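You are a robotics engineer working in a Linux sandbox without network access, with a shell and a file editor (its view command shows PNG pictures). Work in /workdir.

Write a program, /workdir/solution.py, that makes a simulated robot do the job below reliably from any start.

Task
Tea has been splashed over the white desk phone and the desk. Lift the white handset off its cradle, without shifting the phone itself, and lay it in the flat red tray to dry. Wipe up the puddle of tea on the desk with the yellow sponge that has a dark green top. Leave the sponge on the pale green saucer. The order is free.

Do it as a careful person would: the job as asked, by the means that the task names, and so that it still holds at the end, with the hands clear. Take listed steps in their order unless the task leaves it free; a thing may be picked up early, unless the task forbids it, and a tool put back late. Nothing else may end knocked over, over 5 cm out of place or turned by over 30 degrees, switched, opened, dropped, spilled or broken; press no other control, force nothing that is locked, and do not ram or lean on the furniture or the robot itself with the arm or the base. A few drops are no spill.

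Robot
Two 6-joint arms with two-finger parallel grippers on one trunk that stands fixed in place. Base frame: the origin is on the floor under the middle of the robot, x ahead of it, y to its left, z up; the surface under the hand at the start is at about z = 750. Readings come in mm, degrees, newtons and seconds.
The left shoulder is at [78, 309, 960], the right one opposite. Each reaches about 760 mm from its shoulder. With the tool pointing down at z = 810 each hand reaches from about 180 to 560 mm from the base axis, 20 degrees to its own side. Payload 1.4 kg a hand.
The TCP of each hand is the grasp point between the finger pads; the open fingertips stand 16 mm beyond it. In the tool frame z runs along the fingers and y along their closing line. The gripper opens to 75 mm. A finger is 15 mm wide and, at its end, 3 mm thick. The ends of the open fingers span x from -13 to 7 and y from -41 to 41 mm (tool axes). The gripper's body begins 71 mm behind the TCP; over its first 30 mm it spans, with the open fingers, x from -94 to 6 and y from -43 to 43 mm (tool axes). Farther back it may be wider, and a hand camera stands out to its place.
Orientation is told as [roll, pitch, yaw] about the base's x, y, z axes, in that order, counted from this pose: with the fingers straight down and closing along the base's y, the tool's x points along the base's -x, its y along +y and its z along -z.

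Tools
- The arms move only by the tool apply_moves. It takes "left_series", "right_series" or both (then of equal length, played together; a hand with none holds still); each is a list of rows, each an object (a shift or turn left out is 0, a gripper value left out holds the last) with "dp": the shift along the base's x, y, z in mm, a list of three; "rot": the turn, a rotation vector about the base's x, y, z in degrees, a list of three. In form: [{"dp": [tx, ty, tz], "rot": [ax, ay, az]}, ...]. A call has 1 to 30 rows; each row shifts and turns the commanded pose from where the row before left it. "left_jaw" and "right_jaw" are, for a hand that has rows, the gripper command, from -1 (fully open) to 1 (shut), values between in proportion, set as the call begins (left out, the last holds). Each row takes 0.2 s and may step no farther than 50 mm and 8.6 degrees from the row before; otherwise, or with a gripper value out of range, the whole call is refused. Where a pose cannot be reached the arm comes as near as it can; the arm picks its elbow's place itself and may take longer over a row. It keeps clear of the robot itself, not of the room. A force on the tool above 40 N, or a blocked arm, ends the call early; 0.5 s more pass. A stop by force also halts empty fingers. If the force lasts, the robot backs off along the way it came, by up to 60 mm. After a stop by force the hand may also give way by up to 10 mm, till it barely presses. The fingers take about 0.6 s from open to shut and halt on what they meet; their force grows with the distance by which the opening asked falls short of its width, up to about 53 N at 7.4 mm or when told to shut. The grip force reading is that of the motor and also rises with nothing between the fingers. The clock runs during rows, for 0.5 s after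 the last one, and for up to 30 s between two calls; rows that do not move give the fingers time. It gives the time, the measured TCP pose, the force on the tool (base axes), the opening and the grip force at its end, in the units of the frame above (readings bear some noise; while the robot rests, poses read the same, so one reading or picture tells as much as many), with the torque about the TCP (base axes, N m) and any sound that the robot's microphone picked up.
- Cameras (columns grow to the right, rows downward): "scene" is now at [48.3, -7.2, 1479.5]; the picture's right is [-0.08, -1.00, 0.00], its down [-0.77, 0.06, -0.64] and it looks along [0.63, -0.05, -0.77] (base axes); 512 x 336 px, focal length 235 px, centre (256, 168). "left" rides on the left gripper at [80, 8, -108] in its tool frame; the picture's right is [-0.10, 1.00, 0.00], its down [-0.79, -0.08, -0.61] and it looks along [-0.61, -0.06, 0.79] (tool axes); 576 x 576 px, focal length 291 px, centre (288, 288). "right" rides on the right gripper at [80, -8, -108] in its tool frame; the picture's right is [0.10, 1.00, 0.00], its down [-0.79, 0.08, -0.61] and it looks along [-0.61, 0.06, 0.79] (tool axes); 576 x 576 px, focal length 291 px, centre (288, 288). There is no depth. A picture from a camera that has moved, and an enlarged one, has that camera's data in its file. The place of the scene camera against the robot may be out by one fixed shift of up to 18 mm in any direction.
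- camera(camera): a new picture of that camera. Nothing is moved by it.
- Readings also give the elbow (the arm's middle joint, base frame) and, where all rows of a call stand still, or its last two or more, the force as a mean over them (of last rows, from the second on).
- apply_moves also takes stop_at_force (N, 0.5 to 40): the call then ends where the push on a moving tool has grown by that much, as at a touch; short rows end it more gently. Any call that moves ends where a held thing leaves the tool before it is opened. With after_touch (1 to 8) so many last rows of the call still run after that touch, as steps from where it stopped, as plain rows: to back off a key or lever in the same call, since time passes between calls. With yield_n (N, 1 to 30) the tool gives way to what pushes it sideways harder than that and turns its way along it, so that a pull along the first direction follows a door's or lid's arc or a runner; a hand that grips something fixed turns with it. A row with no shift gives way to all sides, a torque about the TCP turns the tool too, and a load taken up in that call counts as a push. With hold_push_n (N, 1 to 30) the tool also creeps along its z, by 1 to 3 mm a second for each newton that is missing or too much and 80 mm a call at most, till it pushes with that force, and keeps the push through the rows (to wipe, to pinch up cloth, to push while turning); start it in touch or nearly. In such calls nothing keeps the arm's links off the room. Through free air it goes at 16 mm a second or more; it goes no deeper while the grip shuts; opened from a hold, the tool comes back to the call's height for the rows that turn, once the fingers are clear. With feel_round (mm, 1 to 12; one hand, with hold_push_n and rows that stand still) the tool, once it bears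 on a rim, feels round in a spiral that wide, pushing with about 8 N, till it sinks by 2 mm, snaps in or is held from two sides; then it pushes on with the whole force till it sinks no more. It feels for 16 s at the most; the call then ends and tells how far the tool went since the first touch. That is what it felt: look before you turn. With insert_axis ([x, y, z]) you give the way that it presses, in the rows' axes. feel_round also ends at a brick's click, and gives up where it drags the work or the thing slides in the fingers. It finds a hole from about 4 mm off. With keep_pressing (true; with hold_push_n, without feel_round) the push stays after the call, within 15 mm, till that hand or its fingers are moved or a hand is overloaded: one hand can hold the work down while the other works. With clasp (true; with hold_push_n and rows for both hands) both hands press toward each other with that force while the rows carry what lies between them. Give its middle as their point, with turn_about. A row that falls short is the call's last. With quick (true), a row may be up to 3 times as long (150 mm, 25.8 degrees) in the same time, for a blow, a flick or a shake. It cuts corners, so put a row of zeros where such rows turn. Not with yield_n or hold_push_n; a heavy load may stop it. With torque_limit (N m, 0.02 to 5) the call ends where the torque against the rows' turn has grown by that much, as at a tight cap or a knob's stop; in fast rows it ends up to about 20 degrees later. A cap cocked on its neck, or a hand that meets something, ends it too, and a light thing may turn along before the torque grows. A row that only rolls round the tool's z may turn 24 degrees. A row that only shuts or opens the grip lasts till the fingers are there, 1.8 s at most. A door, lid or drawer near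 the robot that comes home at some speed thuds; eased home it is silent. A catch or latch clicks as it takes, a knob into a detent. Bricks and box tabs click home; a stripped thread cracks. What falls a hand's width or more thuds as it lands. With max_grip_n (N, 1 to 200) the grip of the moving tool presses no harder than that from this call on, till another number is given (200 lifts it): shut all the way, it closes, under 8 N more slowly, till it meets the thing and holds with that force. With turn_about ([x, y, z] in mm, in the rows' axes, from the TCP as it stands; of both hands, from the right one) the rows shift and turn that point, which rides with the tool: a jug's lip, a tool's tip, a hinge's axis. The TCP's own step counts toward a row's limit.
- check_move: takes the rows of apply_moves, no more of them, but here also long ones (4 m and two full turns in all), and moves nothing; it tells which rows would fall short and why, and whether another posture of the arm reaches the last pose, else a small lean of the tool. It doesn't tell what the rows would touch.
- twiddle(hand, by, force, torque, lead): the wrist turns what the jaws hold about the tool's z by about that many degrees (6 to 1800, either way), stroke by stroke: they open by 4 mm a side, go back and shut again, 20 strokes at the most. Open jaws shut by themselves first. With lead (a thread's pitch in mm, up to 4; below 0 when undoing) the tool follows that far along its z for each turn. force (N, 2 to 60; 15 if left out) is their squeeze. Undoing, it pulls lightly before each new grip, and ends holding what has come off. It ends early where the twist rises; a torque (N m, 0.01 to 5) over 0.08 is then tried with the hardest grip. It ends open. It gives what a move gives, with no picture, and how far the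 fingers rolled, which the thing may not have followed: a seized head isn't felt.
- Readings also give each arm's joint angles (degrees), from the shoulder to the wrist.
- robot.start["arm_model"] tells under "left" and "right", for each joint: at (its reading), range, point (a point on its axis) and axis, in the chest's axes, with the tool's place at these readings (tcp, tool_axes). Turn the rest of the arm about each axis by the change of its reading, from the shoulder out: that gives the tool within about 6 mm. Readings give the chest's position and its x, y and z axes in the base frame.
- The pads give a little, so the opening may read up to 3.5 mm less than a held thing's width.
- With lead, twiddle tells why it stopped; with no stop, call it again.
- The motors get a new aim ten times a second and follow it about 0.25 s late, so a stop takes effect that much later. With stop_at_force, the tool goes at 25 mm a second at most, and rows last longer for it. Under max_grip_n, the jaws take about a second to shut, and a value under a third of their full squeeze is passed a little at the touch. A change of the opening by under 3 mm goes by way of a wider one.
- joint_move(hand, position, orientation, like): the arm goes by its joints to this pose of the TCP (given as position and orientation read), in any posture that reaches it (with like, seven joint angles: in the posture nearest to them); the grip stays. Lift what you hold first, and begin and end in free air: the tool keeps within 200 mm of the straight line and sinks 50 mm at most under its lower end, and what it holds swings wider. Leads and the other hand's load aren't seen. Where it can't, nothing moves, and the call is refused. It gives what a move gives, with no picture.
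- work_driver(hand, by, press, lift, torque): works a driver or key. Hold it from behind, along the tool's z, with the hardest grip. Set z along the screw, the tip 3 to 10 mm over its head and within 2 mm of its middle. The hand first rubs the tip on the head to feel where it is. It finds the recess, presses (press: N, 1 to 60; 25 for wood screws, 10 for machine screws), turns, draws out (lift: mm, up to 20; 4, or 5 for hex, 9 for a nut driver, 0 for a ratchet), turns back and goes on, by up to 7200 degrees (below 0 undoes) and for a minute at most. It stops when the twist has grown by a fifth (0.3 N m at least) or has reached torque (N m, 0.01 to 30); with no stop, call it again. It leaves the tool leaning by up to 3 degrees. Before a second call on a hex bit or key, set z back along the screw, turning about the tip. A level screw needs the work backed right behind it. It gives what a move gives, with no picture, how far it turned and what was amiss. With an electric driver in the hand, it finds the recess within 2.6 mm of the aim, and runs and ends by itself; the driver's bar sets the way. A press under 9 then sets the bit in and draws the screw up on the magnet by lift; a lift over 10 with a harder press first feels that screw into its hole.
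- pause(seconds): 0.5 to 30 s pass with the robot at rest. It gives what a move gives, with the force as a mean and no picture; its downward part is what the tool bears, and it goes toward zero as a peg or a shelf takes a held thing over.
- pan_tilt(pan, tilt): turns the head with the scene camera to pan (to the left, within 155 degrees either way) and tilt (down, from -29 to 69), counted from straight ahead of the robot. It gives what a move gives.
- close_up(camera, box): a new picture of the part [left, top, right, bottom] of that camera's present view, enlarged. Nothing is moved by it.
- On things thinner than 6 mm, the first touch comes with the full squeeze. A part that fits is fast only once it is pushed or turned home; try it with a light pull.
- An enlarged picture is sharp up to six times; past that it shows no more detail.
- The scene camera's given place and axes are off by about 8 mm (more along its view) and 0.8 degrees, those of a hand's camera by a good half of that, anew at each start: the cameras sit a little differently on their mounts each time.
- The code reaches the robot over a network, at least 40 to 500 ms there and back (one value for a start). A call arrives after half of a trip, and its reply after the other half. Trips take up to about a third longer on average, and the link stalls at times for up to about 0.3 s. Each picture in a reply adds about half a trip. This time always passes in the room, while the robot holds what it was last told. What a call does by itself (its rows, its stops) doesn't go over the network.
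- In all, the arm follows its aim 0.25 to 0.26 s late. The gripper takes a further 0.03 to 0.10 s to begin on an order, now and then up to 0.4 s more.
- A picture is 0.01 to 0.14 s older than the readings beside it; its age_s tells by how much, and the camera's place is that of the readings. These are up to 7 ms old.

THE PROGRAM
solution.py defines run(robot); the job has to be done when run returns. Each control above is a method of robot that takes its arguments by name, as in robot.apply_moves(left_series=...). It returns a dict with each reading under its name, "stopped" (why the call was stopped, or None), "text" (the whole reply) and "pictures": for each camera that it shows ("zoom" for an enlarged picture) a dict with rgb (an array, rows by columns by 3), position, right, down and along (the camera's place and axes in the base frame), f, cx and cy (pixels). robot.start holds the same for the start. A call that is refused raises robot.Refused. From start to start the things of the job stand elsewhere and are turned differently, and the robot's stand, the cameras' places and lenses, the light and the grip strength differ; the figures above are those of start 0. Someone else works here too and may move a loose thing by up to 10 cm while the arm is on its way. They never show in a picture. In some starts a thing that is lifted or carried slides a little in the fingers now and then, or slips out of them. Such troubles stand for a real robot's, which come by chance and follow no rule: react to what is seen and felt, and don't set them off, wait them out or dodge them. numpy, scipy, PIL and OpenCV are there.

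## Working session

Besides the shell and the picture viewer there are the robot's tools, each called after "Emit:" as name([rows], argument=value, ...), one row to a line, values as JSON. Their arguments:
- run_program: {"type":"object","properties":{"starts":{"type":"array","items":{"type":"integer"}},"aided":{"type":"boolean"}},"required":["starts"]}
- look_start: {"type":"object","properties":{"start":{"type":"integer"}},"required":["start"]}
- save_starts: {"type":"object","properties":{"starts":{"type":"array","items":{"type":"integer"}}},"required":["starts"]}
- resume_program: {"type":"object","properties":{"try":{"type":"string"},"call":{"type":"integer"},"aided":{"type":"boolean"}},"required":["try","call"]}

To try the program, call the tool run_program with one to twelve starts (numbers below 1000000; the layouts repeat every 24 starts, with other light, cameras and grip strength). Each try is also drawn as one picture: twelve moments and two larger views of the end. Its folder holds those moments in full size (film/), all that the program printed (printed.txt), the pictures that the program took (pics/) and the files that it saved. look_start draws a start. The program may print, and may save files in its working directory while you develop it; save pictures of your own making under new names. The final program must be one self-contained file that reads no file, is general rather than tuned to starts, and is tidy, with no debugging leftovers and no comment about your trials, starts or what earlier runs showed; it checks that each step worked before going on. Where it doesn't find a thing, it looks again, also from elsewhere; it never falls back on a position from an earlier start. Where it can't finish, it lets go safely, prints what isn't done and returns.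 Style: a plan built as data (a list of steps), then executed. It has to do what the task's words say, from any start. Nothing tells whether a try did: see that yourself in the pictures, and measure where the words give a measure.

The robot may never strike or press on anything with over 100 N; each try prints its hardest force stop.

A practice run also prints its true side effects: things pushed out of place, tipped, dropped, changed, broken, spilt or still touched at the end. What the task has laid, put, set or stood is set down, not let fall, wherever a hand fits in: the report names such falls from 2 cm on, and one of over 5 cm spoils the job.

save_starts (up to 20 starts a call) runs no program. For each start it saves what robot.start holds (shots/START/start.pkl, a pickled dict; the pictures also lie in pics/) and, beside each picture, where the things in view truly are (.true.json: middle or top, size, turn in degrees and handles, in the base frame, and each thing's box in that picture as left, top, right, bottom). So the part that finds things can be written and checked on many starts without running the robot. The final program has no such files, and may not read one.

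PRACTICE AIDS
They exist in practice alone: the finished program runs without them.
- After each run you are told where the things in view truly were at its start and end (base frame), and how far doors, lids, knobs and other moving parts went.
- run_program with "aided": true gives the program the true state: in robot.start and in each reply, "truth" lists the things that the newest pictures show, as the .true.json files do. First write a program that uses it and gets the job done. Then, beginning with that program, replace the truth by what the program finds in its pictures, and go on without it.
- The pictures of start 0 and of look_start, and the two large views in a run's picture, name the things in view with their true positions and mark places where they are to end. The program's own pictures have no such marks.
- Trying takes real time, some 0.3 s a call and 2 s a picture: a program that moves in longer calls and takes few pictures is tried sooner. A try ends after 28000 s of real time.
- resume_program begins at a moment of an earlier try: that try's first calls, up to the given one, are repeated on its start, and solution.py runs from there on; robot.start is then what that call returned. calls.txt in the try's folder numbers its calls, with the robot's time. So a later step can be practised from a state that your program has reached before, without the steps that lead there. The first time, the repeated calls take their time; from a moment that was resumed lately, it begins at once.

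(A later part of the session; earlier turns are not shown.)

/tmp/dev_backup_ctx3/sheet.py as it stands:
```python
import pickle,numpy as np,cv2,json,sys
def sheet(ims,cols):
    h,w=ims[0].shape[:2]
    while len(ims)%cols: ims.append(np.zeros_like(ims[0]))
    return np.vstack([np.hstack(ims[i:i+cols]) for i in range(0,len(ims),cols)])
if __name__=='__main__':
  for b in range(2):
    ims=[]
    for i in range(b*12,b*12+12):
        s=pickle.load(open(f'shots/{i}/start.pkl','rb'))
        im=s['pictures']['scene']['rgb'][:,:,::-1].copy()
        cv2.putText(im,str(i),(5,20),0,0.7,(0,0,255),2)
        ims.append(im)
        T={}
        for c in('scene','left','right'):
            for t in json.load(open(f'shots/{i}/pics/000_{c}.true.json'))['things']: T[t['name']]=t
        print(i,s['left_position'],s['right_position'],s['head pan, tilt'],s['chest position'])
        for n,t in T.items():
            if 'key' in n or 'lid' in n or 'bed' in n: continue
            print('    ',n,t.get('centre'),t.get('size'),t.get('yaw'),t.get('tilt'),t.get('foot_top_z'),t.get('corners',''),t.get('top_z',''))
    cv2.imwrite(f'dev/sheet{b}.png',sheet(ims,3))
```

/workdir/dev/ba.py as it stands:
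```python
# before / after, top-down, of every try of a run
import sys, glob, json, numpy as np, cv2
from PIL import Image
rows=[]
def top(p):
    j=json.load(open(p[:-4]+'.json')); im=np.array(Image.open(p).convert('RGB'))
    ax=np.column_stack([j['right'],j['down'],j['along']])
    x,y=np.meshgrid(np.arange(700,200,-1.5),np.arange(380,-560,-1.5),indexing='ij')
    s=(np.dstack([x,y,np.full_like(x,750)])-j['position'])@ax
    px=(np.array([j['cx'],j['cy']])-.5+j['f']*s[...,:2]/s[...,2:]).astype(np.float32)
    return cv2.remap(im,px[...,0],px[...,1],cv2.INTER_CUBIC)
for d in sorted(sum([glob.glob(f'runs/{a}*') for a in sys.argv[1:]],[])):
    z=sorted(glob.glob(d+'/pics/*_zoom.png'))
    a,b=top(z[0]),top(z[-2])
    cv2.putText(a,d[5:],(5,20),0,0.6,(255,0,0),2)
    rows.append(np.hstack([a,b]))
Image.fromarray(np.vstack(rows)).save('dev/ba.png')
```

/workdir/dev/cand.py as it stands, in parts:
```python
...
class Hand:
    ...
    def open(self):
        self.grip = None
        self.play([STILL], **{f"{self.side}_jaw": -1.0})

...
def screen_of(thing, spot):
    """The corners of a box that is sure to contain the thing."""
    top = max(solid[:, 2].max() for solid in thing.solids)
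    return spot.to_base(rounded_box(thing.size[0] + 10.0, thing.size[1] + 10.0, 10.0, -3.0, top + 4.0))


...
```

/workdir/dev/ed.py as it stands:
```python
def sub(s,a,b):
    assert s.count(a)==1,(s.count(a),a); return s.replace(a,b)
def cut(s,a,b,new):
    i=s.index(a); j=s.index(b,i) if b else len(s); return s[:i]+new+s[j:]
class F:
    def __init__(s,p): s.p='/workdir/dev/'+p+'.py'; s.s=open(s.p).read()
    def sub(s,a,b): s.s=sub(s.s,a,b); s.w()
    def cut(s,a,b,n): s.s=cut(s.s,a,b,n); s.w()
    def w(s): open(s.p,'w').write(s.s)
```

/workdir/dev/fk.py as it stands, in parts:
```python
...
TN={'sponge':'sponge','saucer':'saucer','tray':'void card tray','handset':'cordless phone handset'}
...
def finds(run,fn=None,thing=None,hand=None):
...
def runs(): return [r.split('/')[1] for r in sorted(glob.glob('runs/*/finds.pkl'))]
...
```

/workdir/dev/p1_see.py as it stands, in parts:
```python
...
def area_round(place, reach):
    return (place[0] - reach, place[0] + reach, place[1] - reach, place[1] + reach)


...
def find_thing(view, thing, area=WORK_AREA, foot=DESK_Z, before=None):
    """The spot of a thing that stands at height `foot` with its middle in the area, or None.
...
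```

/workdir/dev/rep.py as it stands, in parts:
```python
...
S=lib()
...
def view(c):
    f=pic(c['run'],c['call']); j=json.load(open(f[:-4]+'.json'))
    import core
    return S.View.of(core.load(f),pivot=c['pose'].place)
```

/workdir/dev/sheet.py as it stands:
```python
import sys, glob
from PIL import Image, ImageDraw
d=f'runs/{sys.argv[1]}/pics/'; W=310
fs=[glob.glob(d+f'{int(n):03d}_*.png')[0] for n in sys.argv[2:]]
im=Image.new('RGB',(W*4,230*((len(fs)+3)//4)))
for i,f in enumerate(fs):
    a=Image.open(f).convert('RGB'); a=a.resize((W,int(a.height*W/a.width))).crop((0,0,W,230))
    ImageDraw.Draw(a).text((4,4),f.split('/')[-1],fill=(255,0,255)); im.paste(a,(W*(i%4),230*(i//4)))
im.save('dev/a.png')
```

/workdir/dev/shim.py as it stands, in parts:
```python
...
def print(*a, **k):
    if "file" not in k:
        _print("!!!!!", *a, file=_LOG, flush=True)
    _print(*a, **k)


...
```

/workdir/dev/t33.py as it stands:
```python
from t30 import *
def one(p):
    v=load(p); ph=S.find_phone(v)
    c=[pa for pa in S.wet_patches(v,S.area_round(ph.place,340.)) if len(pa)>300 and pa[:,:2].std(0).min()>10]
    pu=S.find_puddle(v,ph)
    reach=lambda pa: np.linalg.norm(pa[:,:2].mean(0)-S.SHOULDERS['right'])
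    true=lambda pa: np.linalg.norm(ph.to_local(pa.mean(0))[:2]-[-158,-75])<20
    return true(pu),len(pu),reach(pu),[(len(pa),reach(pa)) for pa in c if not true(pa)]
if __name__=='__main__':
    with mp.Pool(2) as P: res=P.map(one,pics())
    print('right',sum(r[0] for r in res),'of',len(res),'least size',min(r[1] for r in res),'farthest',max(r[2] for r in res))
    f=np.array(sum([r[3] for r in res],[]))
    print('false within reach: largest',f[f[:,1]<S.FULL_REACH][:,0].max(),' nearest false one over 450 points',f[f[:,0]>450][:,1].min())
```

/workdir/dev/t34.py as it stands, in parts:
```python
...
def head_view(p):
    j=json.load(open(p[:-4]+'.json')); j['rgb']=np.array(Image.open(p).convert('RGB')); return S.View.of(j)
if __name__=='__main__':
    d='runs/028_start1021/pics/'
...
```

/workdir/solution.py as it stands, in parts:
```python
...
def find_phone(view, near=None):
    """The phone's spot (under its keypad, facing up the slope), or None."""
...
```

View /workdir/dev/a.png

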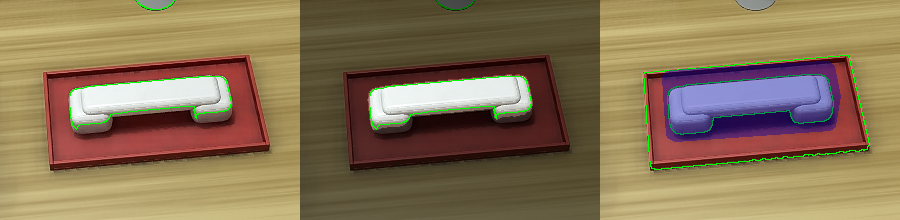

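```bash
cd /workdir && cat > dev/t37.py <<'EOF'
from t34 import *
from dataclasses import replace
import multiprocessing as mp
cv2.setNumThreads(1)
LOG=[]
_fs=S.fit_spot
def fs(view,guess,misses,scales,rise=0.):
    r=_fs(view,guess,misses,scales,rise); pm=scales[0]/4; LOG.append(np.mean(np.abs(r[1])<1.5+1.5*pm)); return r
S.fit_spot=fs
_mf=S.match_footprint
def mf(*a):
    r=_mf(*a); LOG.append(r[2]); return r
S.match_footprint=mf
def check(a):
    p,first=a
    v=head_view(p); b=head_view(first); t=S.find_thing(b,S.TRAY); out=[]
    for off in ((0,0,0),(2,1,0),(1,3,0),(3,2,0)):
        LOG.clear(); area=S.area_round(t.place+off,180.)
        h=S.find_thing(v,S.HANDSET,area,S.TRAY_BED,before=b)
        tr=h and S.find_thing(replace(v,screens=(S.screen_of(S.HANDSET,h),)),S.TRAY,area)
        out.append((LOG+[0]*4)[:4])
    return p[5:-9],np.round(np.min(out,axis=0),2).tolist()
if __name__=='__main__':
    jobs=[('runs/029_start1021/pics/157_zoom.png','runs/029_start1021/pics/006_zoom.png')]
    for d in sorted(glob.glob('runs/02[5-9]*')):
        z=sorted(glob.glob(d+'/pics/*_zoom.png')); jobs.append((z[-1],z[0]))
    with mp.Pool(2) as p:
        for r in p.map(check,jobs): print(*r)
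EOF
echo "least of: handset agreement, share, tray agreement, share"; timeout 550 python3 dev/t37.py
```

```text
least of: handset agreement, share, tray agreement, share
029_start1021/pics/157 [0.83, 0.48, 0.0, 0.0]
025_start50/pics/197 [0.75, 0.54, 0.92, 0.6]
025_start51/pics/177 [0.83, 0.71, 0.97, 1.0]
025_start53/pics/239 [0.91, 0.72, 0.93, 0.72]
025_start58/pics/183 [0.82, 0.72, 0.95, 1.0]
025_start64/pics/179 [0.91, 0.72, 0.9, 0.71]
026_start1008/pics/176 [0.89, 0.82, 1.0, 1.0]
026_start1009/pics/170 [0.81, 0.59, 1.0, 1.0]
026_start1010/pics/174 [0.82, 0.61, 0.99, 1.0]
026_start1011/pics/181 [0.84, 0.61, 1.0, 1.0]
026_start1012/pics/190 [0.82, 0.56, 0.99, 1.0]
027_start1013/pics/191 [0.9, 0.8, 1.0, 0.84]
027_start1014/pics/171 [0.86, 0.72, 0.99, 1.0]
027_start1015/pics/185 [0.83, 0.61, 0.96, 1.0]
027_start1016/pics/168 [0.89, 0.78, 1.0, 1.0]
027_start1017/pics/181 [0.86, 0.78, 1.0, 1.0]
028_start1018/pics/168 [0.89, 0.79, 1.0, 1.0]
028_start1019/pics/170 [0.78, 0.57, 0.99, 1.0]
028_start1020/pics/194 [0.86, 0.77, 1.0, 0.84]
028_start1021/pics/272 [0.81, 0.58, 0.98, 1.0]
028_start1022/pics/185 [0.83, 0.81, 1.0, 1.0]
029_start1015/pics/172 [0.81, 0.6, 0.96, 1.0]
029_start1021/pics/221 [0.84, 0.61, 1.0, 1.0]
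```

```bash
cd /workdir && cat > dev/e51.py <<'EOF'
from ed import F
f=F('p1_see')
f.sub('''    if view.pivot is not None:
        hidden[int(0.67 * len(hidden)):] = 1
''','''    if view.pivot is None:
        white |= (blue > 0.9 * green) & (green > 70) & (green < red) & (red < 1.5 * green)     # tinged by the tray
    else:
        hidden[int(0.67 * len(hidden)):] = 1
''')
EOF
python3 dev/e51.py; timeout 280 python3 dev/t37.py | awk '{print $1,$2,$3,$4,$5}' | paste - - ; cat > dev/t38.py <<'EOF'
# old against new on recorded head finds of the handset and the phone
from fk import *
import multiprocessing as mp, importlib.util
cv2.setNumThreads(1)
spec=importlib.util.spec_from_file_location('O','/workdir/dev/final_v3.py'); O=importlib.util.module_from_spec(spec); sys.modules['O']=O; spec.loader.exec_module(O)
def one(run):
    out=[]
    for d in finds(run,'find_thing','handset',False):
        if d['k'].get('before') is None: continue
        v=d['a'][0]; new=S.find_thing(v,S.HANDSET,*d['a'][2:],**d['k']); old=O.find_thing(v,O.HANDSET,*d['a'][2:],**d['k'])
        t=d['truth'].get(TN['handset']); c=np.array(t['centre'],float) if t else np.zeros(3)
        f=lambda r: None if r is None else (r.place-c)[:2]
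        out.append((run,d['n'],f(old),f(new),t and t.get('tilt')))
    return out
if __name__=='__main__':
    with mp.Pool(2) as p: res=sum(p.map(one,[r for r in runs() if r>='020'],1),[])
    same=0
    for run,n,o,w,t in res:
        if (o is None and w is None) or (o is not None and w is not None and np.abs(o-w).max()<4): same+=1
        else: print(run,n,'old',o,'new',w,'tilt',t)
    print(same,'same of',len(res))
EOF
```

```text
029_start1021/pics/157 [0.92, 0.81, 1.0, 1.0]	025_start50/pics/197 [0.85, 0.73, 0.92, 0.61]
025_start51/pics/177 [0.89, 0.81, 0.97, 1.0]	025_start53/pics/239 [0.88, 0.78, 0.93, 0.72]
025_start58/pics/183 [0.87, 0.82, 0.95, 1.0]	025_start64/pics/179 [0.89, 0.76, 0.9, 0.71]
026_start1008/pics/176 [0.9, 0.95, 1.0, 1.0]	026_start1009/pics/170 [0.9, 0.81, 1.0, 1.0]
026_start1010/pics/174 [0.91, 0.83, 0.99, 1.0]	026_start1011/pics/181 [0.9, 0.84, 1.0, 1.0]
026_start1012/pics/190 [0.9, 0.83, 0.99, 1.0]	027_start1013/pics/191 [0.95, 0.71, 1.0, 0.84]
027_start1014/pics/171 [0.9, 0.82, 0.99, 1.0]	027_start1015/pics/185 [0.89, 0.81, 0.96, 1.0]
027_start1016/pics/168 [0.91, 0.87, 1.0, 1.0]	027_start1017/pics/181 [0.91, 0.8, 1.0, 1.0]
028_start1018/pics/168 [0.93, 0.81, 1.0, 1.0]	028_start1019/pics/170 [0.89, 0.81, 0.99, 1.0]
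028_start1020/pics/194 [0.94, 0.72, 1.0, 0.84]	028_start1021/pics/272 [0.9, 0.8, 0.98, 1.0]
028_start1022/pics/185 [0.89, 0.84, 1.0, 1.0]	029_start1015/pics/172 [0.9, 0.83, 0.96, 1.0]
029_start1021/pics/221 [0.92, 0.81, 1.0, 1.0]	
```

```bash
cd /workdir && timeout 570 python3 dev/t38.py | tail -25
```

```text
022_start20 201 old [-0.3  6. ] new [-1.4  1.7] tilt 0
024_start47 161 old [13.1 10.1] new [11.8  5.4] tilt 0
025_start53 200 old [10.7 -9.1] new [ 10.3 -14.9] tilt 0
025_start53 208 old [10.7 -9.2] new [ 10.3 -15. ] tilt 0
205 same of 209
```

```bash
cd /workdir && cat dev/p1_see.py dev/p2_desk.py dev/p3_hand.py dev/p4_job.py > dev/cand.py && timeout 560 python3 dev/t33.py && cp dev/cand.py solution.py && cp solution.py dev/final_v4.py && python3 dev/lint.py && md5sum solution.py
```

```text
right 111 of 111 least size 1164 farthest 530.1180070977099
false within reach: largest 425.0  nearest false one over 450 points 725.8166494446984
unused def run
check 657     def open(self):
check 667         self.open()
check 844     hand.open()
1227 lines
a1820acc2c8583b431fc73760e75b763  solution.py
```

Emit:
run_program(starts=[1023,1024,1025,1026,1027])

```text
start 1023: the program ran to its end; ended at 233 s after 144 calls; force stops 0; side effects: none; picture: runs/030_start1023/film.png
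truly, at the start (base frame, mm): cordless phone handset middle [569.0, 175.0, 811.0], turned -87.0 degrees; void card tray bed top [600.0, -170.0, 754.0], turned -90.0 degrees; sponge middle [451.0, -135.0, 766.0]; saucer middle [522.0, -385.0, 756.0], turned 23.0 degrees; white printer scanner lid middle [570.0, 508.0, 921.0], turned to -0.0 degrees (shut 0.0, open 80.0); white printer middle [568.0, 528.0, 841.0], turned -178.0 degrees; white printer cord middle [689.0, 308.0, 762.0]; void card tray middle [600.0, -170.0, 756.0], turned -90.0 degrees; desk phone star key middle [516.0, 97.0, 783.0], slid to -0.0 (shut 0.0, open 2.0); desk phone seven key middle [535.0, 98.0, 787.0], slid to -0.0 (shut 0.0, open 2.0); desk phone four key middle [553.0, 99.0, 791.0], slid to -0.0 (shut 0.0, open 2.0); desk phone hash key middle [518.0, 55.0, 784.0], slid to -0.0 (shut 0.0, open 2.0); desk phone one key middle [572.0, 101.0, 796.0], slid to -0.0 (shut 0.0, open 2.0); desk phone zero key middle [517.0, 76.0, 783.0], slid to -0.0 (shut 0.0, open 2.0); desk phone middle [578.0, 110.0, 787.0], turned -87.0 degrees; desk phone eight key middle [536.0, 77.0, 788.0], slid to -0.0 (shut 0.0, open 2.0)
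truly, at the end (base frame, mm): cordless phone handset middle [600.0, -167.0, 772.0], turned 0.0 degrees; void card tray bed top [600.0, -170.0, 754.0], turned -90.0 degrees; sponge middle [526.0, -385.0, 778.0]; saucer middle [522.0, -385.0, 756.0], turned 23.0 degrees; white printer scanner lid middle [570.0, 508.0, 921.0], turned to -0.0 degrees (shut 0.0, open 80.0); white printer middle [568.0, 528.0, 841.0], turned -178.0 degrees; gift box cord handle middle [422.0, -805.0, 891.0], turned to 138.0 degrees (shut -25.0, open 138.0)
truly, parts that move: white printer scanner lid turns from 0 (shut) to 80 (open) degrees: -0 at the start, -0 to -0 on the way, -0 at the end; desk phone star key slides from 0 (shut) to 2 (open) mm: -0 at the start, -0 to -0 on the way, -0 at the end; desk phone seven key slides from 0 (shut) to 2 (open) mm: -0 at the start, -0 to -0 on the way, -0 at the end; desk phone four key slides from 0 (shut) to 2 (open) mm: -0 at the start, -0 to -0 on the way, -0 at the end; desk phone hash key slides from 0 (shut) to 2 (open) mm: -0 at the start, -0 to -0 on the way, -0 at the end; desk phone one key slides from 0 (shut) to 2 (open) mm: -0 at the start, -0 to -0 on the way, -0 at the end; desk phone zero key slides from 0 (shut) to 2 (open) mm: -0 at the start, -0 to -0 on the way, -0 at the end; desk phone eight key slides from 0 (shut) to 2 (open) mm: -0 at the start, -0 to -0 on the way, -0 at the end

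start 1024: the program ran to its end; ended at 246 s after 168 calls; force stops 0; side effects: none; picture: runs/030_start1024/film.png
truly, at the start (base frame, mm): cordless phone handset middle [569.0, 275.0, 811.0], turned -87.0 degrees; void card tray bed top [600.0, -70.0, 754.0], turned -90.0 degrees; sponge middle [341.0, -163.0, 766.0]; saucer middle [529.0, -276.0, 756.0], turned 36.0 degrees; white printer scanner lid middle [570.0, 608.0, 921.0], turned to -0.0 degrees (shut 0.0, open 80.0); white printer middle [568.0, 628.0, 841.0], turned -178.0 degrees; desk phone star key middle [516.0, 197.0, 783.0], slid to -0.0 (shut 0.0, open 2.0); desk phone seven key middle [535.0, 198.0, 787.0], slid to -0.0 (shut 0.0, open 2.0); void card tray middle [600.0, -70.0, 756.0], turned -90.0 degrees; desk phone four key middle [553.0, 199.0, 791.0], slid to -0.0 (shut 0.0, open 2.0); desk phone zero key middle [517.0, 176.0, 783.0], slid to -0.0 (shut 0.0, open 2.0); white printer cord middle [689.0, 408.0, 762.0]; desk phone one key middle [572.0, 201.0, 796.0], slid to -0.0 (shut 0.0, open 2.0); desk phone eight key middle [536.0, 177.0, 788.0], slid to -0.0 (shut 0.0, open 2.0); desk phone five key middle [555.0, 178.0, 792.0], slid to -0.0 (shut 0.0, open 2.0); desk phone middle [578.0, 210.0, 787.0], turned -87.0 degrees
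truly, at the end (base frame, mm): cordless phone handset middle [607.0, -63.0, 772.0], turned 0.0 degrees; void card tray bed top [600.0, -70.0, 754.0], turned -90.0 degrees; sponge middle [529.0, -278.0, 778.0]; saucer middle [529.0, -276.0, 756.0], turned 37.0 degrees; white printer scanner lid middle [570.0, 608.0, 921.0], turned to -0.0 degrees (shut 0.0, open 80.0); gift box middle [485.0, -706.0, 838.0], turned -91.0 degrees; desk phone star key middle [516.0, 197.0, 783.0], slid to -0.0 (shut 0.0, open 2.0); white printer middle [568.0, 628.0, 841.0], turned -178.0 degrees; desk phone seven key middle [535.0, 198.0, 787.0], slid to -0.0 (shut 0.0, open 2.0); desk phone zero key middle [517.0, 176.0, 783.0], slid to -0.0 (shut 0.0, open 2.0); desk phone four key middle [553.0, 199.0, 791.0], slid to -0.0 (shut 0.0, open 2.0); desk phone eight key middle [536.0, 177.0, 788.0], slid to -0.0 (shut 0.0, open 2.0); desk phone hash key middle [518.0, 155.0, 784.0], slid to -0.0 (shut 0.0, open 2.0)
truly, parts that move: white printer scanner lid turns from 0 (shut) to 80 (open) degrees: -0 at the start, -0 to -0 on the way, -0 at the end; desk phone star key slides from 0 (shut) to 2 (open) mm: -0 at the start, -0 to -0 on the way, -0 at the end; desk phone seven key slides from 0 (shut) to 2 (open) mm: -0 at the start, -0 to -0 on the way, -0 at the end; desk phone four key slides from 0 (shut) to 2 (open) mm: -0 at the start, -0 to -0 on the way, -0 at the end; desk phone zero key slides from 0 (shut) to 2 (open) mm: -0 at the start, -0 to -0 on the way, -0 at the end; desk phone one key slides from 0 (shut) to 2 (open) mm: -0 at the start, -0 to -0 on the way, -0 at the end; desk phone eight key slides from 0 (shut) to 2 (open) mm: -0 at the start, -0 to -0 on the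 way, -0 at the end; desk phone five key slides from 0 (shut) to 2 (open) mm: -0 at the start, -0 to -0 on the way, -0 at the end

start 1025: the program ran to its end; ended at 188 s after 148 calls; force stops 0; side effects: none; picture: runs/030_start1025/film.png
truly, at the start (base frame, mm): cordless phone handset middle [519.0, 175.0, 811.0], turned -87.0 degrees; void card tray bed top [550.0, -170.0, 754.0], turned -90.0 degrees; sponge middle [332.0, -201.0, 766.0]; saucer middle [334.0, -418.0, 756.0], turned -80.0 degrees; white printer scanner lid middle [520.0, 508.0, 921.0], turned to -0.0 degrees (shut 0.0, open 80.0); white printer middle [518.0, 528.0, 841.0], turned -178.0 degrees; void card tray middle [550.0, -170.0, 756.0], turned -90.0 degrees; desk phone star key middle [466.0, 97.0, 783.0], slid to -0.0 (shut 0.0, open 2.0); desk phone seven key middle [485.0, 98.0, 787.0], slid to -0.0 (shut 0.0, open 2.0); desk phone four key middle [503.0, 100.0, 791.0], slid to -0.0 (shut 0.0, open 2.0); desk phone zero key middle [467.0, 76.0, 783.0], slid to -0.0 (shut 0.0, open 2.0); white printer cord middle [639.0, 308.0, 762.0]; desk phone one key middle [522.0, 101.0, 796.0], slid to -0.0 (shut 0.0, open 2.0); desk phone eight key middle [486.0, 77.0, 788.0], slid to -0.0 (shut 0.0, open 2.0); desk phone middle [528.0, 110.0, 787.0], turned -87.0 degrees; desk phone five key middle [505.0, 79.0, 792.0], slid to -0.0 (shut 0.0, open 2.0)
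truly, at the end (base frame, mm): cordless phone handset middle [553.0, -171.0, 772.0], turned -1.0 degrees; void card tray bed top [550.0, -170.0, 754.0], turned -90.0 degrees; sponge middle [333.0, -414.0, 778.0]; saucer middle [334.0, -418.0, 756.0], turned -80.0 degrees; white printer scanner lid middle [520.0, 508.0, 921.0], turned to -0.0 degrees (shut 0.0, open 80.0); white printer middle [518.0, 528.0, 841.0], turned -178.0 degrees; gift box cord handle middle [372.0, -805.0, 891.0], turned to 138.0 degrees (shut -25.0, open 138.0)
truly, parts that move: white printer scanner lid turns from 0 (shut) to 80 (open) degrees: -0 at the start, -0 to -0 on the way, -0 at the end; desk phone star key slides from 0 (shut) to 2 (open) mm: -0 at the start, -0 to -0 on the way, -0 at the end; desk phone seven key slides from 0 (shut) to 2 (open) mm: -0 at the start, -0 to -0 on the way, -0 at the end; desk phone four key slides from 0 (shut) to 2 (open) mm: -0 at the start, -0 to -0 on the way, -0 at the end; desk phone zero key slides from 0 (shut) to 2 (open) mm: -0 at the start, -0 to -0 on the way, -0 at the end; desk phone one key slides from 0 (shut) to 2 (open) mm: -0 at the start, -0 to -0 on the way, -0 at the end; desk phone eight key slides from 0 (shut) to 2 (open) mm: -0 at the start, -0 to -0 on the way, -0 at the end; desk phone five key slides from 0 (shut) to 2 (open) mm: -0 at the start, -0 to -0 on the way, -0 at the end

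start 1026: the program ran to its end; ended at 258 s after 159 calls; force stops 0; side effects: none; picture: runs/030_start1026/film.png
truly, at the start (base frame, mm): cordless phone handset middle [569.0, 225.0, 811.0], turned -87.0 degrees; void card tray bed top [600.0, -120.0, 754.0], turned -90.0 degrees; sponge middle [350.0, -154.0, 766.0]; saucer middle [432.0, -419.0, 756.0], turned -83.0 degrees; white printer scanner lid middle [570.0, 558.0, 921.0], turned to -0.0 degrees (shut 0.0, open 80.0); white printer middle [568.0, 578.0, 841.0], turned -178.0 degrees; desk phone star key middle [516.0, 147.0, 783.0], slid to -0.0 (shut 0.0, open 2.0); desk phone seven key middle [535.0, 148.0, 787.0], slid to -0.0 (shut 0.0, open 2.0); desk phone four key middle [553.0, 149.0, 791.0], slid to -0.0 (shut 0.0, open 2.0); desk phone one key middle [572.0, 151.0, 796.0], slid to -0.0 (shut 0.0, open 2.0); desk phone zero key middle [517.0, 126.0, 783.0], slid to -0.0 (shut 0.0, open 2.0); desk phone eight key middle [536.0, 127.0, 788.0], slid to -0.0 (shut 0.0, open 2.0); white printer cord middle [689.0, 358.0, 762.0]; desk phone middle [578.0, 160.0, 787.0], turned -87.0 degrees; desk phone five key middle [555.0, 128.0, 792.0], slid to -0.0 (shut 0.0, open 2.0); desk phone two key middle [574.0, 130.0, 796.0], slid to -0.0 (shut 0.0, open 2.0)
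truly, at the end (base frame, mm): cordless phone handset middle [603.0, -120.0, 772.0], turned -2.0 degrees; void card tray bed top [600.0, -120.0, 754.0], turned -90.0 degrees; sponge middle [435.0, -417.0, 778.0]; saucer middle [432.0, -419.0, 756.0], turned -83.0 degrees; white printer scanner lid middle [570.0, 558.0, 921.0], turned to -0.0 degrees (shut 0.0, open 80.0); white printer middle [568.0, 578.0, 841.0], turned -178.0 degrees; desk phone star key middle [515.0, 146.0, 783.0], slid to -0.0 (shut 0.0, open 2.0)
truly, parts that move: white printer scanner lid turns from 0 (shut) to 80 (open) degrees: -0 at the start, -0 to -0 on the way, -0 at the end; desk phone star key slides from 0 (shut) to 2 (open) mm: -0 at the start, -0 to -0 on the way, -0 at the end; desk phone seven key slides from 0 (shut) to 2 (open) mm: -0 at the start, -0 to -0 on the way, -0 at the end; desk phone four key slides from 0 (shut) to 2 (open) mm: -0 at the start, -0 to -0 on the way, -0 at the end; desk phone one key slides from 0 (shut) to 2 (open) mm: -0 at the start, -0 to -0 on the way, -0 at the end; desk phone zero key slides from 0 (shut) to 2 (open) mm: -0 at the start, -0 to -0 on the way, -0 at the end; desk phone eight key slides from 0 (shut) to 2 (open) mm: -0 at the start, -0 to -0 on the way, -0 at the end; desk phone five key slides from 0 (shut) to 2 (open) mm: -0 at the start, -0 to -0 on the way, -0 at the end

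start 1027: the program ran to its end; ended at 272 s after 156 calls; force stops 0; side effects: none; picture: runs/030_start1027/film.png
truly, at the start (base frame, mm): cordless phone handset middle [569.0, 225.0, 811.0], turned -87.0 degrees; void card tray bed top [600.0, -120.0, 754.0], turned -90.0 degrees; sponge middle [443.0, -94.0, 766.0]; saucer middle [339.0, -264.0, 756.0], turned -140.0 degrees; white printer scanner lid middle [570.0, 558.0, 921.0], turned to -0.0 degrees (shut 0.0, open 80.0); white printer middle [568.0, 578.0, 841.0], turned -178.0 degrees; void card tray middle [600.0, -120.0, 756.0], turned -90.0 degrees; desk phone hash key middle [518.0, 105.0, 784.0], slid to -0.0 (shut 0.0, open 2.0); desk phone nine key middle [537.0, 106.0, 788.0], slid to -0.0 (shut 0.0, open 2.0); desk phone zero key middle [517.0, 126.0, 783.0], slid to -0.0 (shut 0.0, open 2.0); desk phone six key middle [556.0, 107.0, 792.0], slid to -0.0 (shut 0.0, open 2.0); desk phone eight key middle [536.0, 127.0, 788.0], slid to -0.0 (shut 0.0, open 2.0); desk phone star key middle [516.0, 147.0, 783.0], slid to -0.0 (shut 0.0, open 2.0); desk phone three key middle [575.0, 109.0, 797.0], slid to -0.0 (shut 0.0, open 2.0); desk phone five key middle [555.0, 128.0, 792.0], slid to -0.0 (shut 0.0, open 2.0); desk phone seven key middle [535.0, 148.0, 787.0], slid to -0.0 (shut 0.0, open 2.0)
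truly, at the end (base frame, mm): cordless phone handset middle [598.0, -123.0, 772.0], turned -1.0 degrees; void card tray bed top [600.0, -120.0, 754.0], turned -90.0 degrees; sponge middle [345.0, -261.0, 778.0]; saucer middle [339.0, -264.0, 756.0], turned -140.0 degrees; white printer scanner lid middle [570.0, 558.0, 921.0], turned to -0.0 degrees (shut 0.0, open 80.0); white printer middle [568.0, 578.0, 841.0], turned -178.0 degrees; gift box cord handle middle [422.0, -755.0, 891.0], turned to 138.0 degrees (shut -25.0, open 138.0)
truly, parts that move: white printer scanner lid turns from 0 (shut) to 80 (open) degrees: -0 at the start, -0 to -0 on the way, -0 at the end; desk phone hash key slides from 0 (shut) to 2 (open) mm: -0 at the start, -0 to -0 on the way, -0 at the end; desk phone nine key slides from 0 (shut) to 2 (open) mm: -0 at the start, -0 to -0 on the way, -0 at the end; desk phone zero key slides from 0 (shut) to 2 (open) mm: -0 at the start, -0 to -0 on the way, -0 at the end; desk phone six key slides from 0 (shut) to 2 (open) mm: -0 at the start, -0 to -0 on the way, -0 at the end; desk phone eight key slides from 0 (shut) to 2 (open) mm: -0 at the start, -0 to -0 on the way, -0 at the end; desk phone star key slides from 0 (shut) to 2 (open) mm: -0 at the start, -0 to -0 on the way, -0 at the end; desk phone three key slides from 0 (shut) to 2 (open) mm: -0 at the start, -0 to -0 on the way, -0 at the end
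```

```bash
cd /workdir && python3 dev/ba.py 030 && python3 -c "
from PIL import Image
a=Image.open('dev/ba.png'); a.resize((a.width*3//4,a.height*3//4),Image.LANCZOS).save('dev/ba.png')"; cat runs/030_*/printed.txt
```

```text
(no output)
```

View /workdir/dev/ba.png

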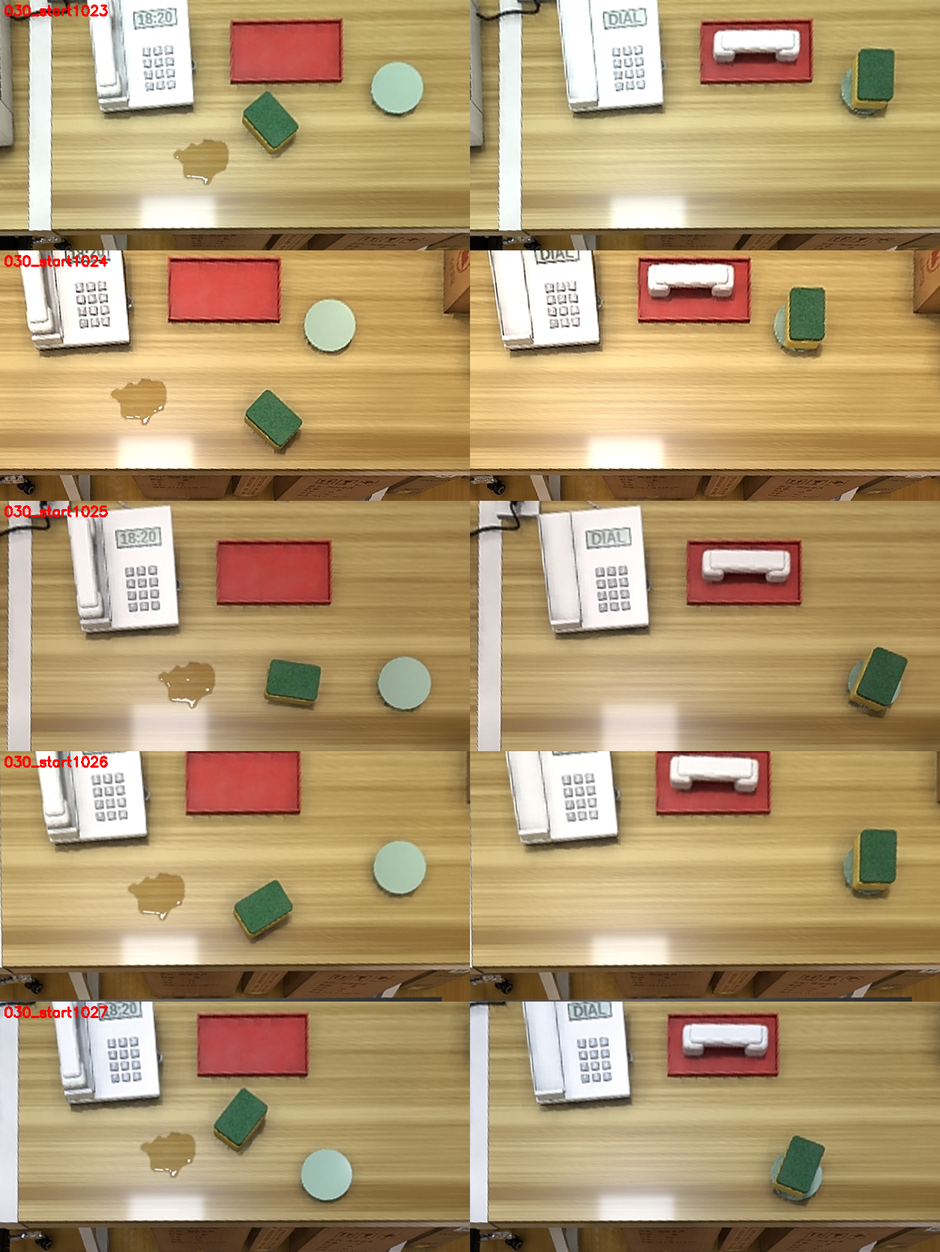

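Emit:
run_program(starts=[1028,1029,1030,1031,1039])

```text
start 1028: the program ran to its end; ended at 231 s after 193 calls; force stops 0; side effects: none; picture: runs/031_start1028/film.png
truly, at the start (base frame, mm): cordless phone handset middle [569.0, 225.0, 811.0], turned -87.0 degrees; void card tray bed top [600.0, -120.0, 754.0], turned -90.0 degrees; sponge middle [457.0, -110.0, 766.0]; saucer middle [378.0, -273.0, 756.0], turned 149.0 degrees; white printer scanner lid middle [570.0, 558.0, 921.0], turned to -0.0 degrees (shut 0.0, open 80.0); white printer middle [568.0, 578.0, 841.0], turned -178.0 degrees; void card tray middle [600.0, -120.0, 756.0], turned -90.0 degrees; desk phone hash key middle [518.0, 105.0, 784.0], slid to -0.0 (shut 0.0, open 2.0); desk phone nine key middle [537.0, 106.0, 788.0], slid to -0.0 (shut 0.0, open 2.0); white printer cord middle [689.0, 358.0, 762.0]; desk phone six key middle [556.0, 107.0, 792.0], slid to -0.0 (shut 0.0, open 2.0); desk phone zero key middle [517.0, 126.0, 783.0], slid to -0.0 (shut 0.0, open 2.0); desk phone star key middle [516.0, 147.0, 783.0], slid to -0.0 (shut 0.0, open 2.0); desk phone eight key middle [536.0, 127.0, 788.0], slid to -0.0 (shut 0.0, open 2.0); desk phone three key middle [575.0, 109.0, 797.0], slid to -0.0 (shut 0.0, open 2.0); desk phone seven key middle [535.0, 148.0, 787.0], slid to -0.0 (shut 0.0, open 2.0)
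truly, at the end (base frame, mm): cordless phone handset middle [607.0, -114.0, 772.0], turned -1.0 degrees; void card tray bed top [600.0, -120.0, 754.0], turned -90.0 degrees; sponge middle [377.0, -273.0, 778.0]; saucer middle [378.0, -273.0, 756.0], turned 149.0 degrees; white printer scanner lid middle [570.0, 558.0, 921.0], turned to -0.0 degrees (shut 0.0, open 80.0); white printer middle [568.0, 578.0, 841.0], turned -178.0 degrees
truly, parts that move: white printer scanner lid turns from 0 (shut) to 80 (open) degrees: -0 at the start, -0 to -0 on the way, -0 at the end; desk phone hash key slides from 0 (shut) to 2 (open) mm: -0 at the start, -0 to -0 on the way, -0 at the end; desk phone nine key slides from 0 (shut) to 2 (open) mm: -0 at the start, -0 to -0 on the way, -0 at the end; desk phone six key slides from 0 (shut) to 2 (open) mm: -0 at the start, -0 to -0 on the way, -0 at the end; desk phone zero key slides from 0 (shut) to 2 (open) mm: -0 at the start, -0 to -0 on the way, -0 at the end; desk phone star key slides from 0 (shut) to 2 (open) mm: -0 at the start, -0 to -0 on the way, -0 at the end; desk phone eight key slides from 0 (shut) to 2 (open) mm: -0 at the start, -0 to -0 on the way, -0 at the end; desk phone three key slides from 0 (shut) to 2 (open) mm: -0 at the start, -0 to -0 on the way, -0 at the end
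Trouble: the left hand does not hold the handset at the phone

start 1029: the program ran to its end; ended at 216 s after 147 calls; force stops 0; side effects: none; picture: runs/031_start1029/film.png
truly, at the start (base frame, mm): cordless phone handset middle [519.0, 275.0, 811.0], turned -87.0 degrees; void card tray bed top [550.0, -70.0, 754.0], turned -90.0 degrees; sponge middle [376.0, -109.0, 766.0]; saucer middle [355.0, -248.0, 756.0], turned 169.0 degrees; void card tray middle [550.0, -70.0, 756.0], turned -90.0 degrees; white printer scanner lid middle [520.0, 608.0, 921.0], turned to -0.0 degrees (shut 0.0, open 80.0); white printer middle [518.0, 628.0, 841.0], turned -178.0 degrees; desk phone hash key middle [468.0, 155.0, 784.0], slid to -0.0 (shut 0.0, open 2.0); desk phone nine key middle [487.0, 156.0, 788.0], slid to -0.0 (shut 0.0, open 2.0); desk phone star key middle [466.0, 197.0, 783.0], slid to -0.0 (shut 0.0, open 2.0); desk phone six key middle [506.0, 158.0, 792.0], slid to -0.0 (shut 0.0, open 2.0); desk phone seven key middle [485.0, 198.0, 787.0], slid to -0.0 (shut 0.0, open 2.0); desk phone zero key middle [467.0, 176.0, 783.0], slid to -0.0 (shut 0.0, open 2.0); desk phone three key middle [525.0, 159.0, 797.0], slid to -0.0 (shut 0.0, open 2.0); desk phone four key middle [503.0, 199.0, 791.0], slid to -0.0 (shut 0.0, open 2.0); desk phone eight key middle [486.0, 177.0, 788.0], slid to -0.0 (shut 0.0, open 2.0)
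truly, at the end (base frame, mm): cordless phone handset middle [553.0, -70.0, 772.0], turned -1.0 degrees; void card tray bed top [550.0, -70.0, 754.0], turned -90.0 degrees; sponge middle [359.0, -246.0, 778.0]; saucer middle [355.0, -248.0, 756.0], turned 169.0 degrees; gift box cord handle middle [372.0, -705.0, 891.0], turned to 138.0 degrees (shut -25.0, open 138.0); white printer scanner lid middle [520.0, 608.0, 921.0], turned to -0.0 degrees (shut 0.0, open 80.0); white printer middle [518.0, 628.0, 841.0], turned -178.0 degrees; gift box middle [435.0, -706.0, 838.0], turned -91.0 degrees; desk phone star key middle [466.0, 198.0, 783.0], slid to -0.0 (shut 0.0, open 2.0); desk phone seven key middle [484.0, 199.0, 787.0], slid to -0.0 (shut 0.0, open 2.0); desk phone zero key middle [467.0, 177.0, 783.0], slid to -0.0 (shut 0.0, open 2.0); desk phone four key middle [503.0, 200.0, 791.0], slid to -0.0 (shut 0.0, open 2.0); desk phone eight key middle [486.0, 178.0, 788.0], slid to -0.0 (shut 0.0, open 2.0); desk phone hash key middle [468.0, 156.0, 784.0], slid to -0.0 (shut 0.0, open 2.0); desk phone one key middle [522.0, 201.0, 796.0], slid to -0.0 (shut 0.0, open 2.0); desk phone five key middle [504.0, 179.0, 792.0], slid to -0.0 (shut 0.0, open 2.0)
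truly, parts that move: white printer scanner lid turns from 0 (shut) to 80 (open) degrees: -0 at the start, -0 to -0 on the way, -0 at the end; desk phone hash key slides from 0 (shut) to 2 (open) mm: -0 at the start, -0 to -0 on the way, -0 at the end; desk phone nine key slides from 0 (shut) to 2 (open) mm: -0 at the start, -0 to -0 on the way, -0 at the end; desk phone star key slides from 0 (shut) to 2 (open) mm: -0 at the start, -0 to -0 on the way, -0 at the end; desk phone six key slides from 0 (shut) to 2 (open) mm: -0 at the start, -0 to -0 on the way, -0 at the end; desk phone seven key slides from 0 (shut) to 2 (open) mm: -0 at the start, -0 to -0 on the way, -0 at the end; desk phone zero key slides from 0 (shut) to 2 (open) mm: -0 at the start, -0 to -0 on the way, -0 at the end; desk phone three key slides from 0 (shut) to 2 (open) mm: -0 at the start, -0 to -0 on the way, -0 at the end

start 1030: the program ran to its end; ended at 192 s after 149 calls; force stops 0; side effects: none; picture: runs/031_start1030/film.png
truly, at the start (base frame, mm): cordless phone handset middle [569.0, 275.0, 811.0], turned -87.0 degrees; void card tray bed top [600.0, -70.0, 754.0], turned -90.0 degrees; sponge middle [419.0, -72.0, 766.0]; saucer middle [323.0, -320.0, 756.0], turned 72.0 degrees; white printer scanner lid middle [570.0, 608.0, 921.0], turned to -0.0 degrees (shut 0.0, open 80.0); white printer middle [568.0, 628.0, 841.0], turned -178.0 degrees; void card tray middle [600.0, -70.0, 756.0], turned -90.0 degrees; desk phone star key middle [516.0, 197.0, 783.0], slid to -0.0 (shut 0.0, open 2.0); desk phone seven key middle [535.0, 198.0, 787.0], slid to -0.0 (shut 0.0, open 2.0); white printer cord middle [689.0, 408.0, 762.0]; desk phone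 four key middle [553.0, 199.0, 791.0], slid to -0.0 (shut 0.0, open 2.0); desk phone zero key middle [517.0, 176.0, 783.0], slid to -0.0 (shut 0.0, open 2.0); desk phone one key middle [572.0, 201.0, 796.0], slid to -0.0 (shut 0.0, open 2.0); desk phone eight key middle [536.0, 177.0, 788.0], slid to -0.0 (shut 0.0, open 2.0); desk phone middle [578.0, 210.0, 787.0], turned -87.0 degrees; desk phone five key middle [555.0, 178.0, 792.0], slid to -0.0 (shut 0.0, open 2.0)
truly, at the end (base frame, mm): cordless phone handset middle [606.0, -68.0, 772.0], turned 0.0 degrees; void card tray bed top [600.0, -70.0, 754.0], turned -90.0 degrees; sponge middle [328.0, -322.0, 778.0]; saucer middle [323.0, -320.0, 756.0], turned 72.0 degrees; white printer scanner lid middle [570.0, 608.0, 921.0], turned to -0.0 degrees (shut 0.0, open 80.0); gift box middle [485.0, -706.0, 838.0], turned -91.0 degrees; white printer middle [568.0, 628.0, 841.0], turned -178.0 degrees; desk phone star key middle [516.0, 197.0, 783.0], slid to -0.0 (shut 0.0, open 2.0); desk phone seven key middle [534.0, 198.0, 787.0], slid to -0.0 (shut 0.0, open 2.0); desk phone zero key middle [517.0, 176.0, 783.0], slid to -0.0 (shut 0.0, open 2.0); desk phone four key middle [553.0, 200.0, 791.0], slid to -0.0 (shut 0.0, open 2.0); desk phone eight key middle [536.0, 177.0, 788.0], slid to -0.0 (shut 0.0, open 2.0)
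truly, parts that move: white printer scanner lid turns from 0 (shut) to 80 (open) degrees: -0 at the start, -0 to -0 on the way, -0 at the end; desk phone star key slides from 0 (shut) to 2 (open) mm: -0 at the start, -0 to -0 on the way, -0 at the end; desk phone seven key slides from 0 (shut) to 2 (open) mm: -0 at the start, -0 to -0 on the way, -0 at the end; desk phone four key slides from 0 (shut) to 2 (open) mm: -0 at the start, -0 to -0 on the way, -0 at the end; desk phone zero key slides from 0 (shut) to 2 (open) mm: -0 at the start, -0 to -0 on the way, -0 at the end; desk phone one key slides from 0 (shut) to 2 (open) mm: -0 at the start, -0 to -0 on the way, -0 at the end; desk phone eight key slides from 0 (shut) to 2 (open) mm: -0 at the start, -0 to -0 on the way, -0 at the end; desk phone five key slides from 0 (shut) to 2 (open) mm: -0 at the start, -0 to -0 on the way, -0 at the end

start 1031: the program ran to its end; ended at 218 s after 146 calls; force stops 0; side effects: none; picture: runs/031_start1031/film.png
truly, at the start (base frame, mm): cordless phone handset middle [569.0, 175.0, 811.0], turned -87.0 degrees; void card tray bed top [600.0, -170.0, 754.0], turned -90.0 degrees; sponge middle [369.0, -222.0, 766.0]; saucer middle [509.0, -374.0, 756.0], turned -50.0 degrees; white printer scanner lid middle [570.0, 508.0, 921.0], turned to -0.0 degrees (shut 0.0, open 80.0); white printer middle [568.0, 528.0, 841.0], turned -178.0 degrees; void card tray middle [600.0, -170.0, 756.0], turned -90.0 degrees; white printer cord middle [689.0, 308.0, 762.0]; desk phone hash key middle [518.0, 55.0, 784.0], slid to -0.0 (shut 0.0, open 2.0); desk phone nine key middle [537.0, 56.0, 788.0], slid to -0.0 (shut 0.0, open 2.0); desk phone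 star key middle [516.0, 97.0, 783.0], slid to -0.0 (shut 0.0, open 2.0); desk phone seven key middle [535.0, 98.0, 787.0], slid to -0.0 (shut 0.0, open 2.0); desk phone zero key middle [517.0, 76.0, 783.0], slid to -0.0 (shut 0.0, open 2.0); desk phone six key middle [556.0, 57.0, 792.0], slid to -0.0 (shut 0.0, open 2.0); desk phone four key middle [553.0, 99.0, 791.0], slid to -0.0 (shut 0.0, open 2.0); desk phone eight key middle [536.0, 77.0, 788.0], slid to -0.0 (shut 0.0, open 2.0)
truly, at the end (base frame, mm): cordless phone handset middle [600.0, -167.0, 772.0], turned 0.0 degrees; void card tray bed top [600.0, -170.0, 754.0], turned -90.0 degrees; sponge middle [509.0, -373.0, 778.0]; saucer middle [509.0, -374.0, 756.0], turned -50.0 degrees; white printer scanner lid middle [570.0, 508.0, 921.0], turned to -0.0 degrees (shut 0.0, open 80.0); white printer middle [568.0, 528.0, 841.0], turned -178.0 degrees; gift box cord handle middle [422.0, -805.0, 891.0], turned to 138.0 degrees (shut -25.0, open 138.0)
truly, parts that move: white printer scanner lid turns from 0 (shut) to 80 (open) degrees: -0 at the start, -0 to -0 on the way, -0 at the end; desk phone hash key slides from 0 (shut) to 2 (open) mm: -0 at the start, -0 to -0 on the way, -0 at the end; desk phone nine key slides from 0 (shut) to 2 (open) mm: -0 at the start, -0 to -0 on the way, -0 at the end; desk phone star key slides from 0 (shut) to 2 (open) mm: -0 at the start, -0 to -0 on the way, -0 at the end; desk phone seven key slides from 0 (shut) to 2 (open) mm: -0 at the start, -0 to -0 on the way, -0 at the end; desk phone zero key slides from 0 (shut) to 2 (open) mm: -0 at the start, -0 to -0 on the way, -0 at the end; desk phone six key slides from 0 (shut) to 2 (open) mm: -0 at the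 start, -0 to -0 on the way, -0 at the end; desk phone four key slides from 0 (shut) to 2 (open) mm: -0 at the start, -0 to -0 on the way, -0 at the end

start 1039: the program ran to its end; ended at 200 s after 145 calls; force stops 0; side effects: none; picture: runs/031_start1039/film.png
truly, at the start (base frame, mm): cordless phone handset middle [569.0, 225.0, 811.0], turned -87.0 degrees; void card tray bed top [600.0, -120.0, 754.0], turned -90.0 degrees; sponge middle [438.0, -157.0, 766.0]; saucer middle [399.0, -330.0, 756.0], turned 68.0 degrees; white printer scanner lid middle [570.0, 558.0, 921.0], turned to -0.0 degrees (shut 0.0, open 80.0); white printer middle [568.0, 578.0, 841.0], turned -178.0 degrees; void card tray middle [600.0, -120.0, 756.0], turned -90.0 degrees; desk phone hash key middle [518.0, 105.0, 784.0], slid to -0.0 (shut 0.0, open 2.0); white printer cord middle [689.0, 358.0, 762.0]; desk phone nine key middle [537.0, 106.0, 788.0], slid to -0.0 (shut 0.0, open 2.0); desk phone star key middle [516.0, 147.0, 783.0], slid to -0.0 (shut 0.0, open 2.0); desk phone seven key middle [535.0, 148.0, 787.0], slid to -0.0 (shut 0.0, open 2.0); desk phone zero key middle [517.0, 126.0, 783.0], slid to -0.0 (shut 0.0, open 2.0); desk phone six key middle [556.0, 107.0, 792.0], slid to -0.0 (shut 0.0, open 2.0); desk phone four key middle [553.0, 149.0, 791.0], slid to -0.0 (shut 0.0, open 2.0); desk phone eight key middle [536.0, 127.0, 788.0], slid to -0.0 (shut 0.0, open 2.0)
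truly, at the end (base frame, mm): cordless phone handset middle [603.0, -117.0, 772.0], turned -2.0 degrees; void card tray bed top [600.0, -120.0, 754.0], turned -90.0 degrees; sponge middle [397.0, -330.0, 778.0]; saucer middle [399.0, -330.0, 756.0], turned 68.0 degrees; white printer scanner lid middle [570.0, 558.0, 921.0], turned to -0.0 degrees (shut 0.0, open 80.0); white printer middle [568.0, 578.0, 841.0], turned -178.0 degrees; gift box cord handle middle [422.0, -755.0, 891.0], turned to 138.0 degrees (shut -25.0, open 138.0)
truly, parts that move: white printer scanner lid turns from 0 (shut) to 80 (open) degrees: -0 at the start, -0 to -0 on the way, -0 at the end; desk phone hash key slides from 0 (shut) to 2 (open) mm: -0 at the start, -0 to -0 on the way, -0 at the end; desk phone nine key slides from 0 (shut) to 2 (open) mm: -0 at the start, -0 to -0 on the way, -0 at the end; desk phone star key slides from 0 (shut) to 2 (open) mm: -0 at the start, -0 to -0 on the way, -0 at the end; desk phone seven key slides from 0 (shut) to 2 (open) mm: -0 at the start, -0 to -0 on the way, -0 at the end; desk phone zero key slides from 0 (shut) to 2 (open) mm: -0 at the start, -0 to -0 on the way, -0 at the end; desk phone six key slides from 0 (shut) to 2 (open) mm: -0 at the start, -0 to -0 on the way, -0 at the end; desk phone four key slides from 0 (shut) to 2 (open) mm: -0 at the start, -0 to -0 on the way, -0 at the end
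```

```bash
cd /workdir && python3 dev/ba.py 031 && python3 -c "
from PIL import Image
a=Image.open('dev/ba.png'); a.resize((a.width*3//4,a.height*3//4),Image.LANCZOS).save('dev/ba.png')"
L=$(ls runs/031_start1028/pics | grep png | grep -v scene | cut -c1-3 | sed 's/^0*//' | awk '$1>85' | head -12); python3 dev/sheet.py 031_start1028 $L
cat > dev/t39.py <<'EOF'
from t34 import *
for d in sorted(glob.glob('runs/03[01]*')):
    z=sorted(glob.glob(d+'/pics/*_zoom.png'))
    a,b=S.find_phone(head_view(z[0])),S.find_phone(head_view(z[-2]))
    print(d[5:],'phone moved',(b.place-a.place)[:2],'mm, turned',round(b.yaw-a.yaw,1))
EOF
python3 dev/t39.py; md5sum solution.py runs/03[01]*/solution.py | cut -c1-32 | sort | uniq -c
```

```text
030_start1023 phone moved [-0.3  0.6] mm, turned -0.0
030_start1024 phone moved [-0.4 -0.1] mm, turned 0.1
030_start1025 phone moved [-0.5 -0.4] mm, turned -0.2
030_start1026 phone moved [-0.4 -1.1] mm, turned 0.5
030_start1027 phone moved [-0.3 -0.4] mm, turned 0.2
031_start1028 phone moved [-0.3  0.3] mm, turned 0.0
031_start1029 phone moved [-0.4  0.8] mm, turned -0.2
031_start1030 phone moved [-0.4  0.3] mm, turned -0.0
031_start1031 phone moved [-0.3 -0.3] mm, turned 0.1
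031_start1039 phone moved [-0. -0.] mm, turned 0.1
     11 a1820acc2c8583b431fc73760e75b763
```

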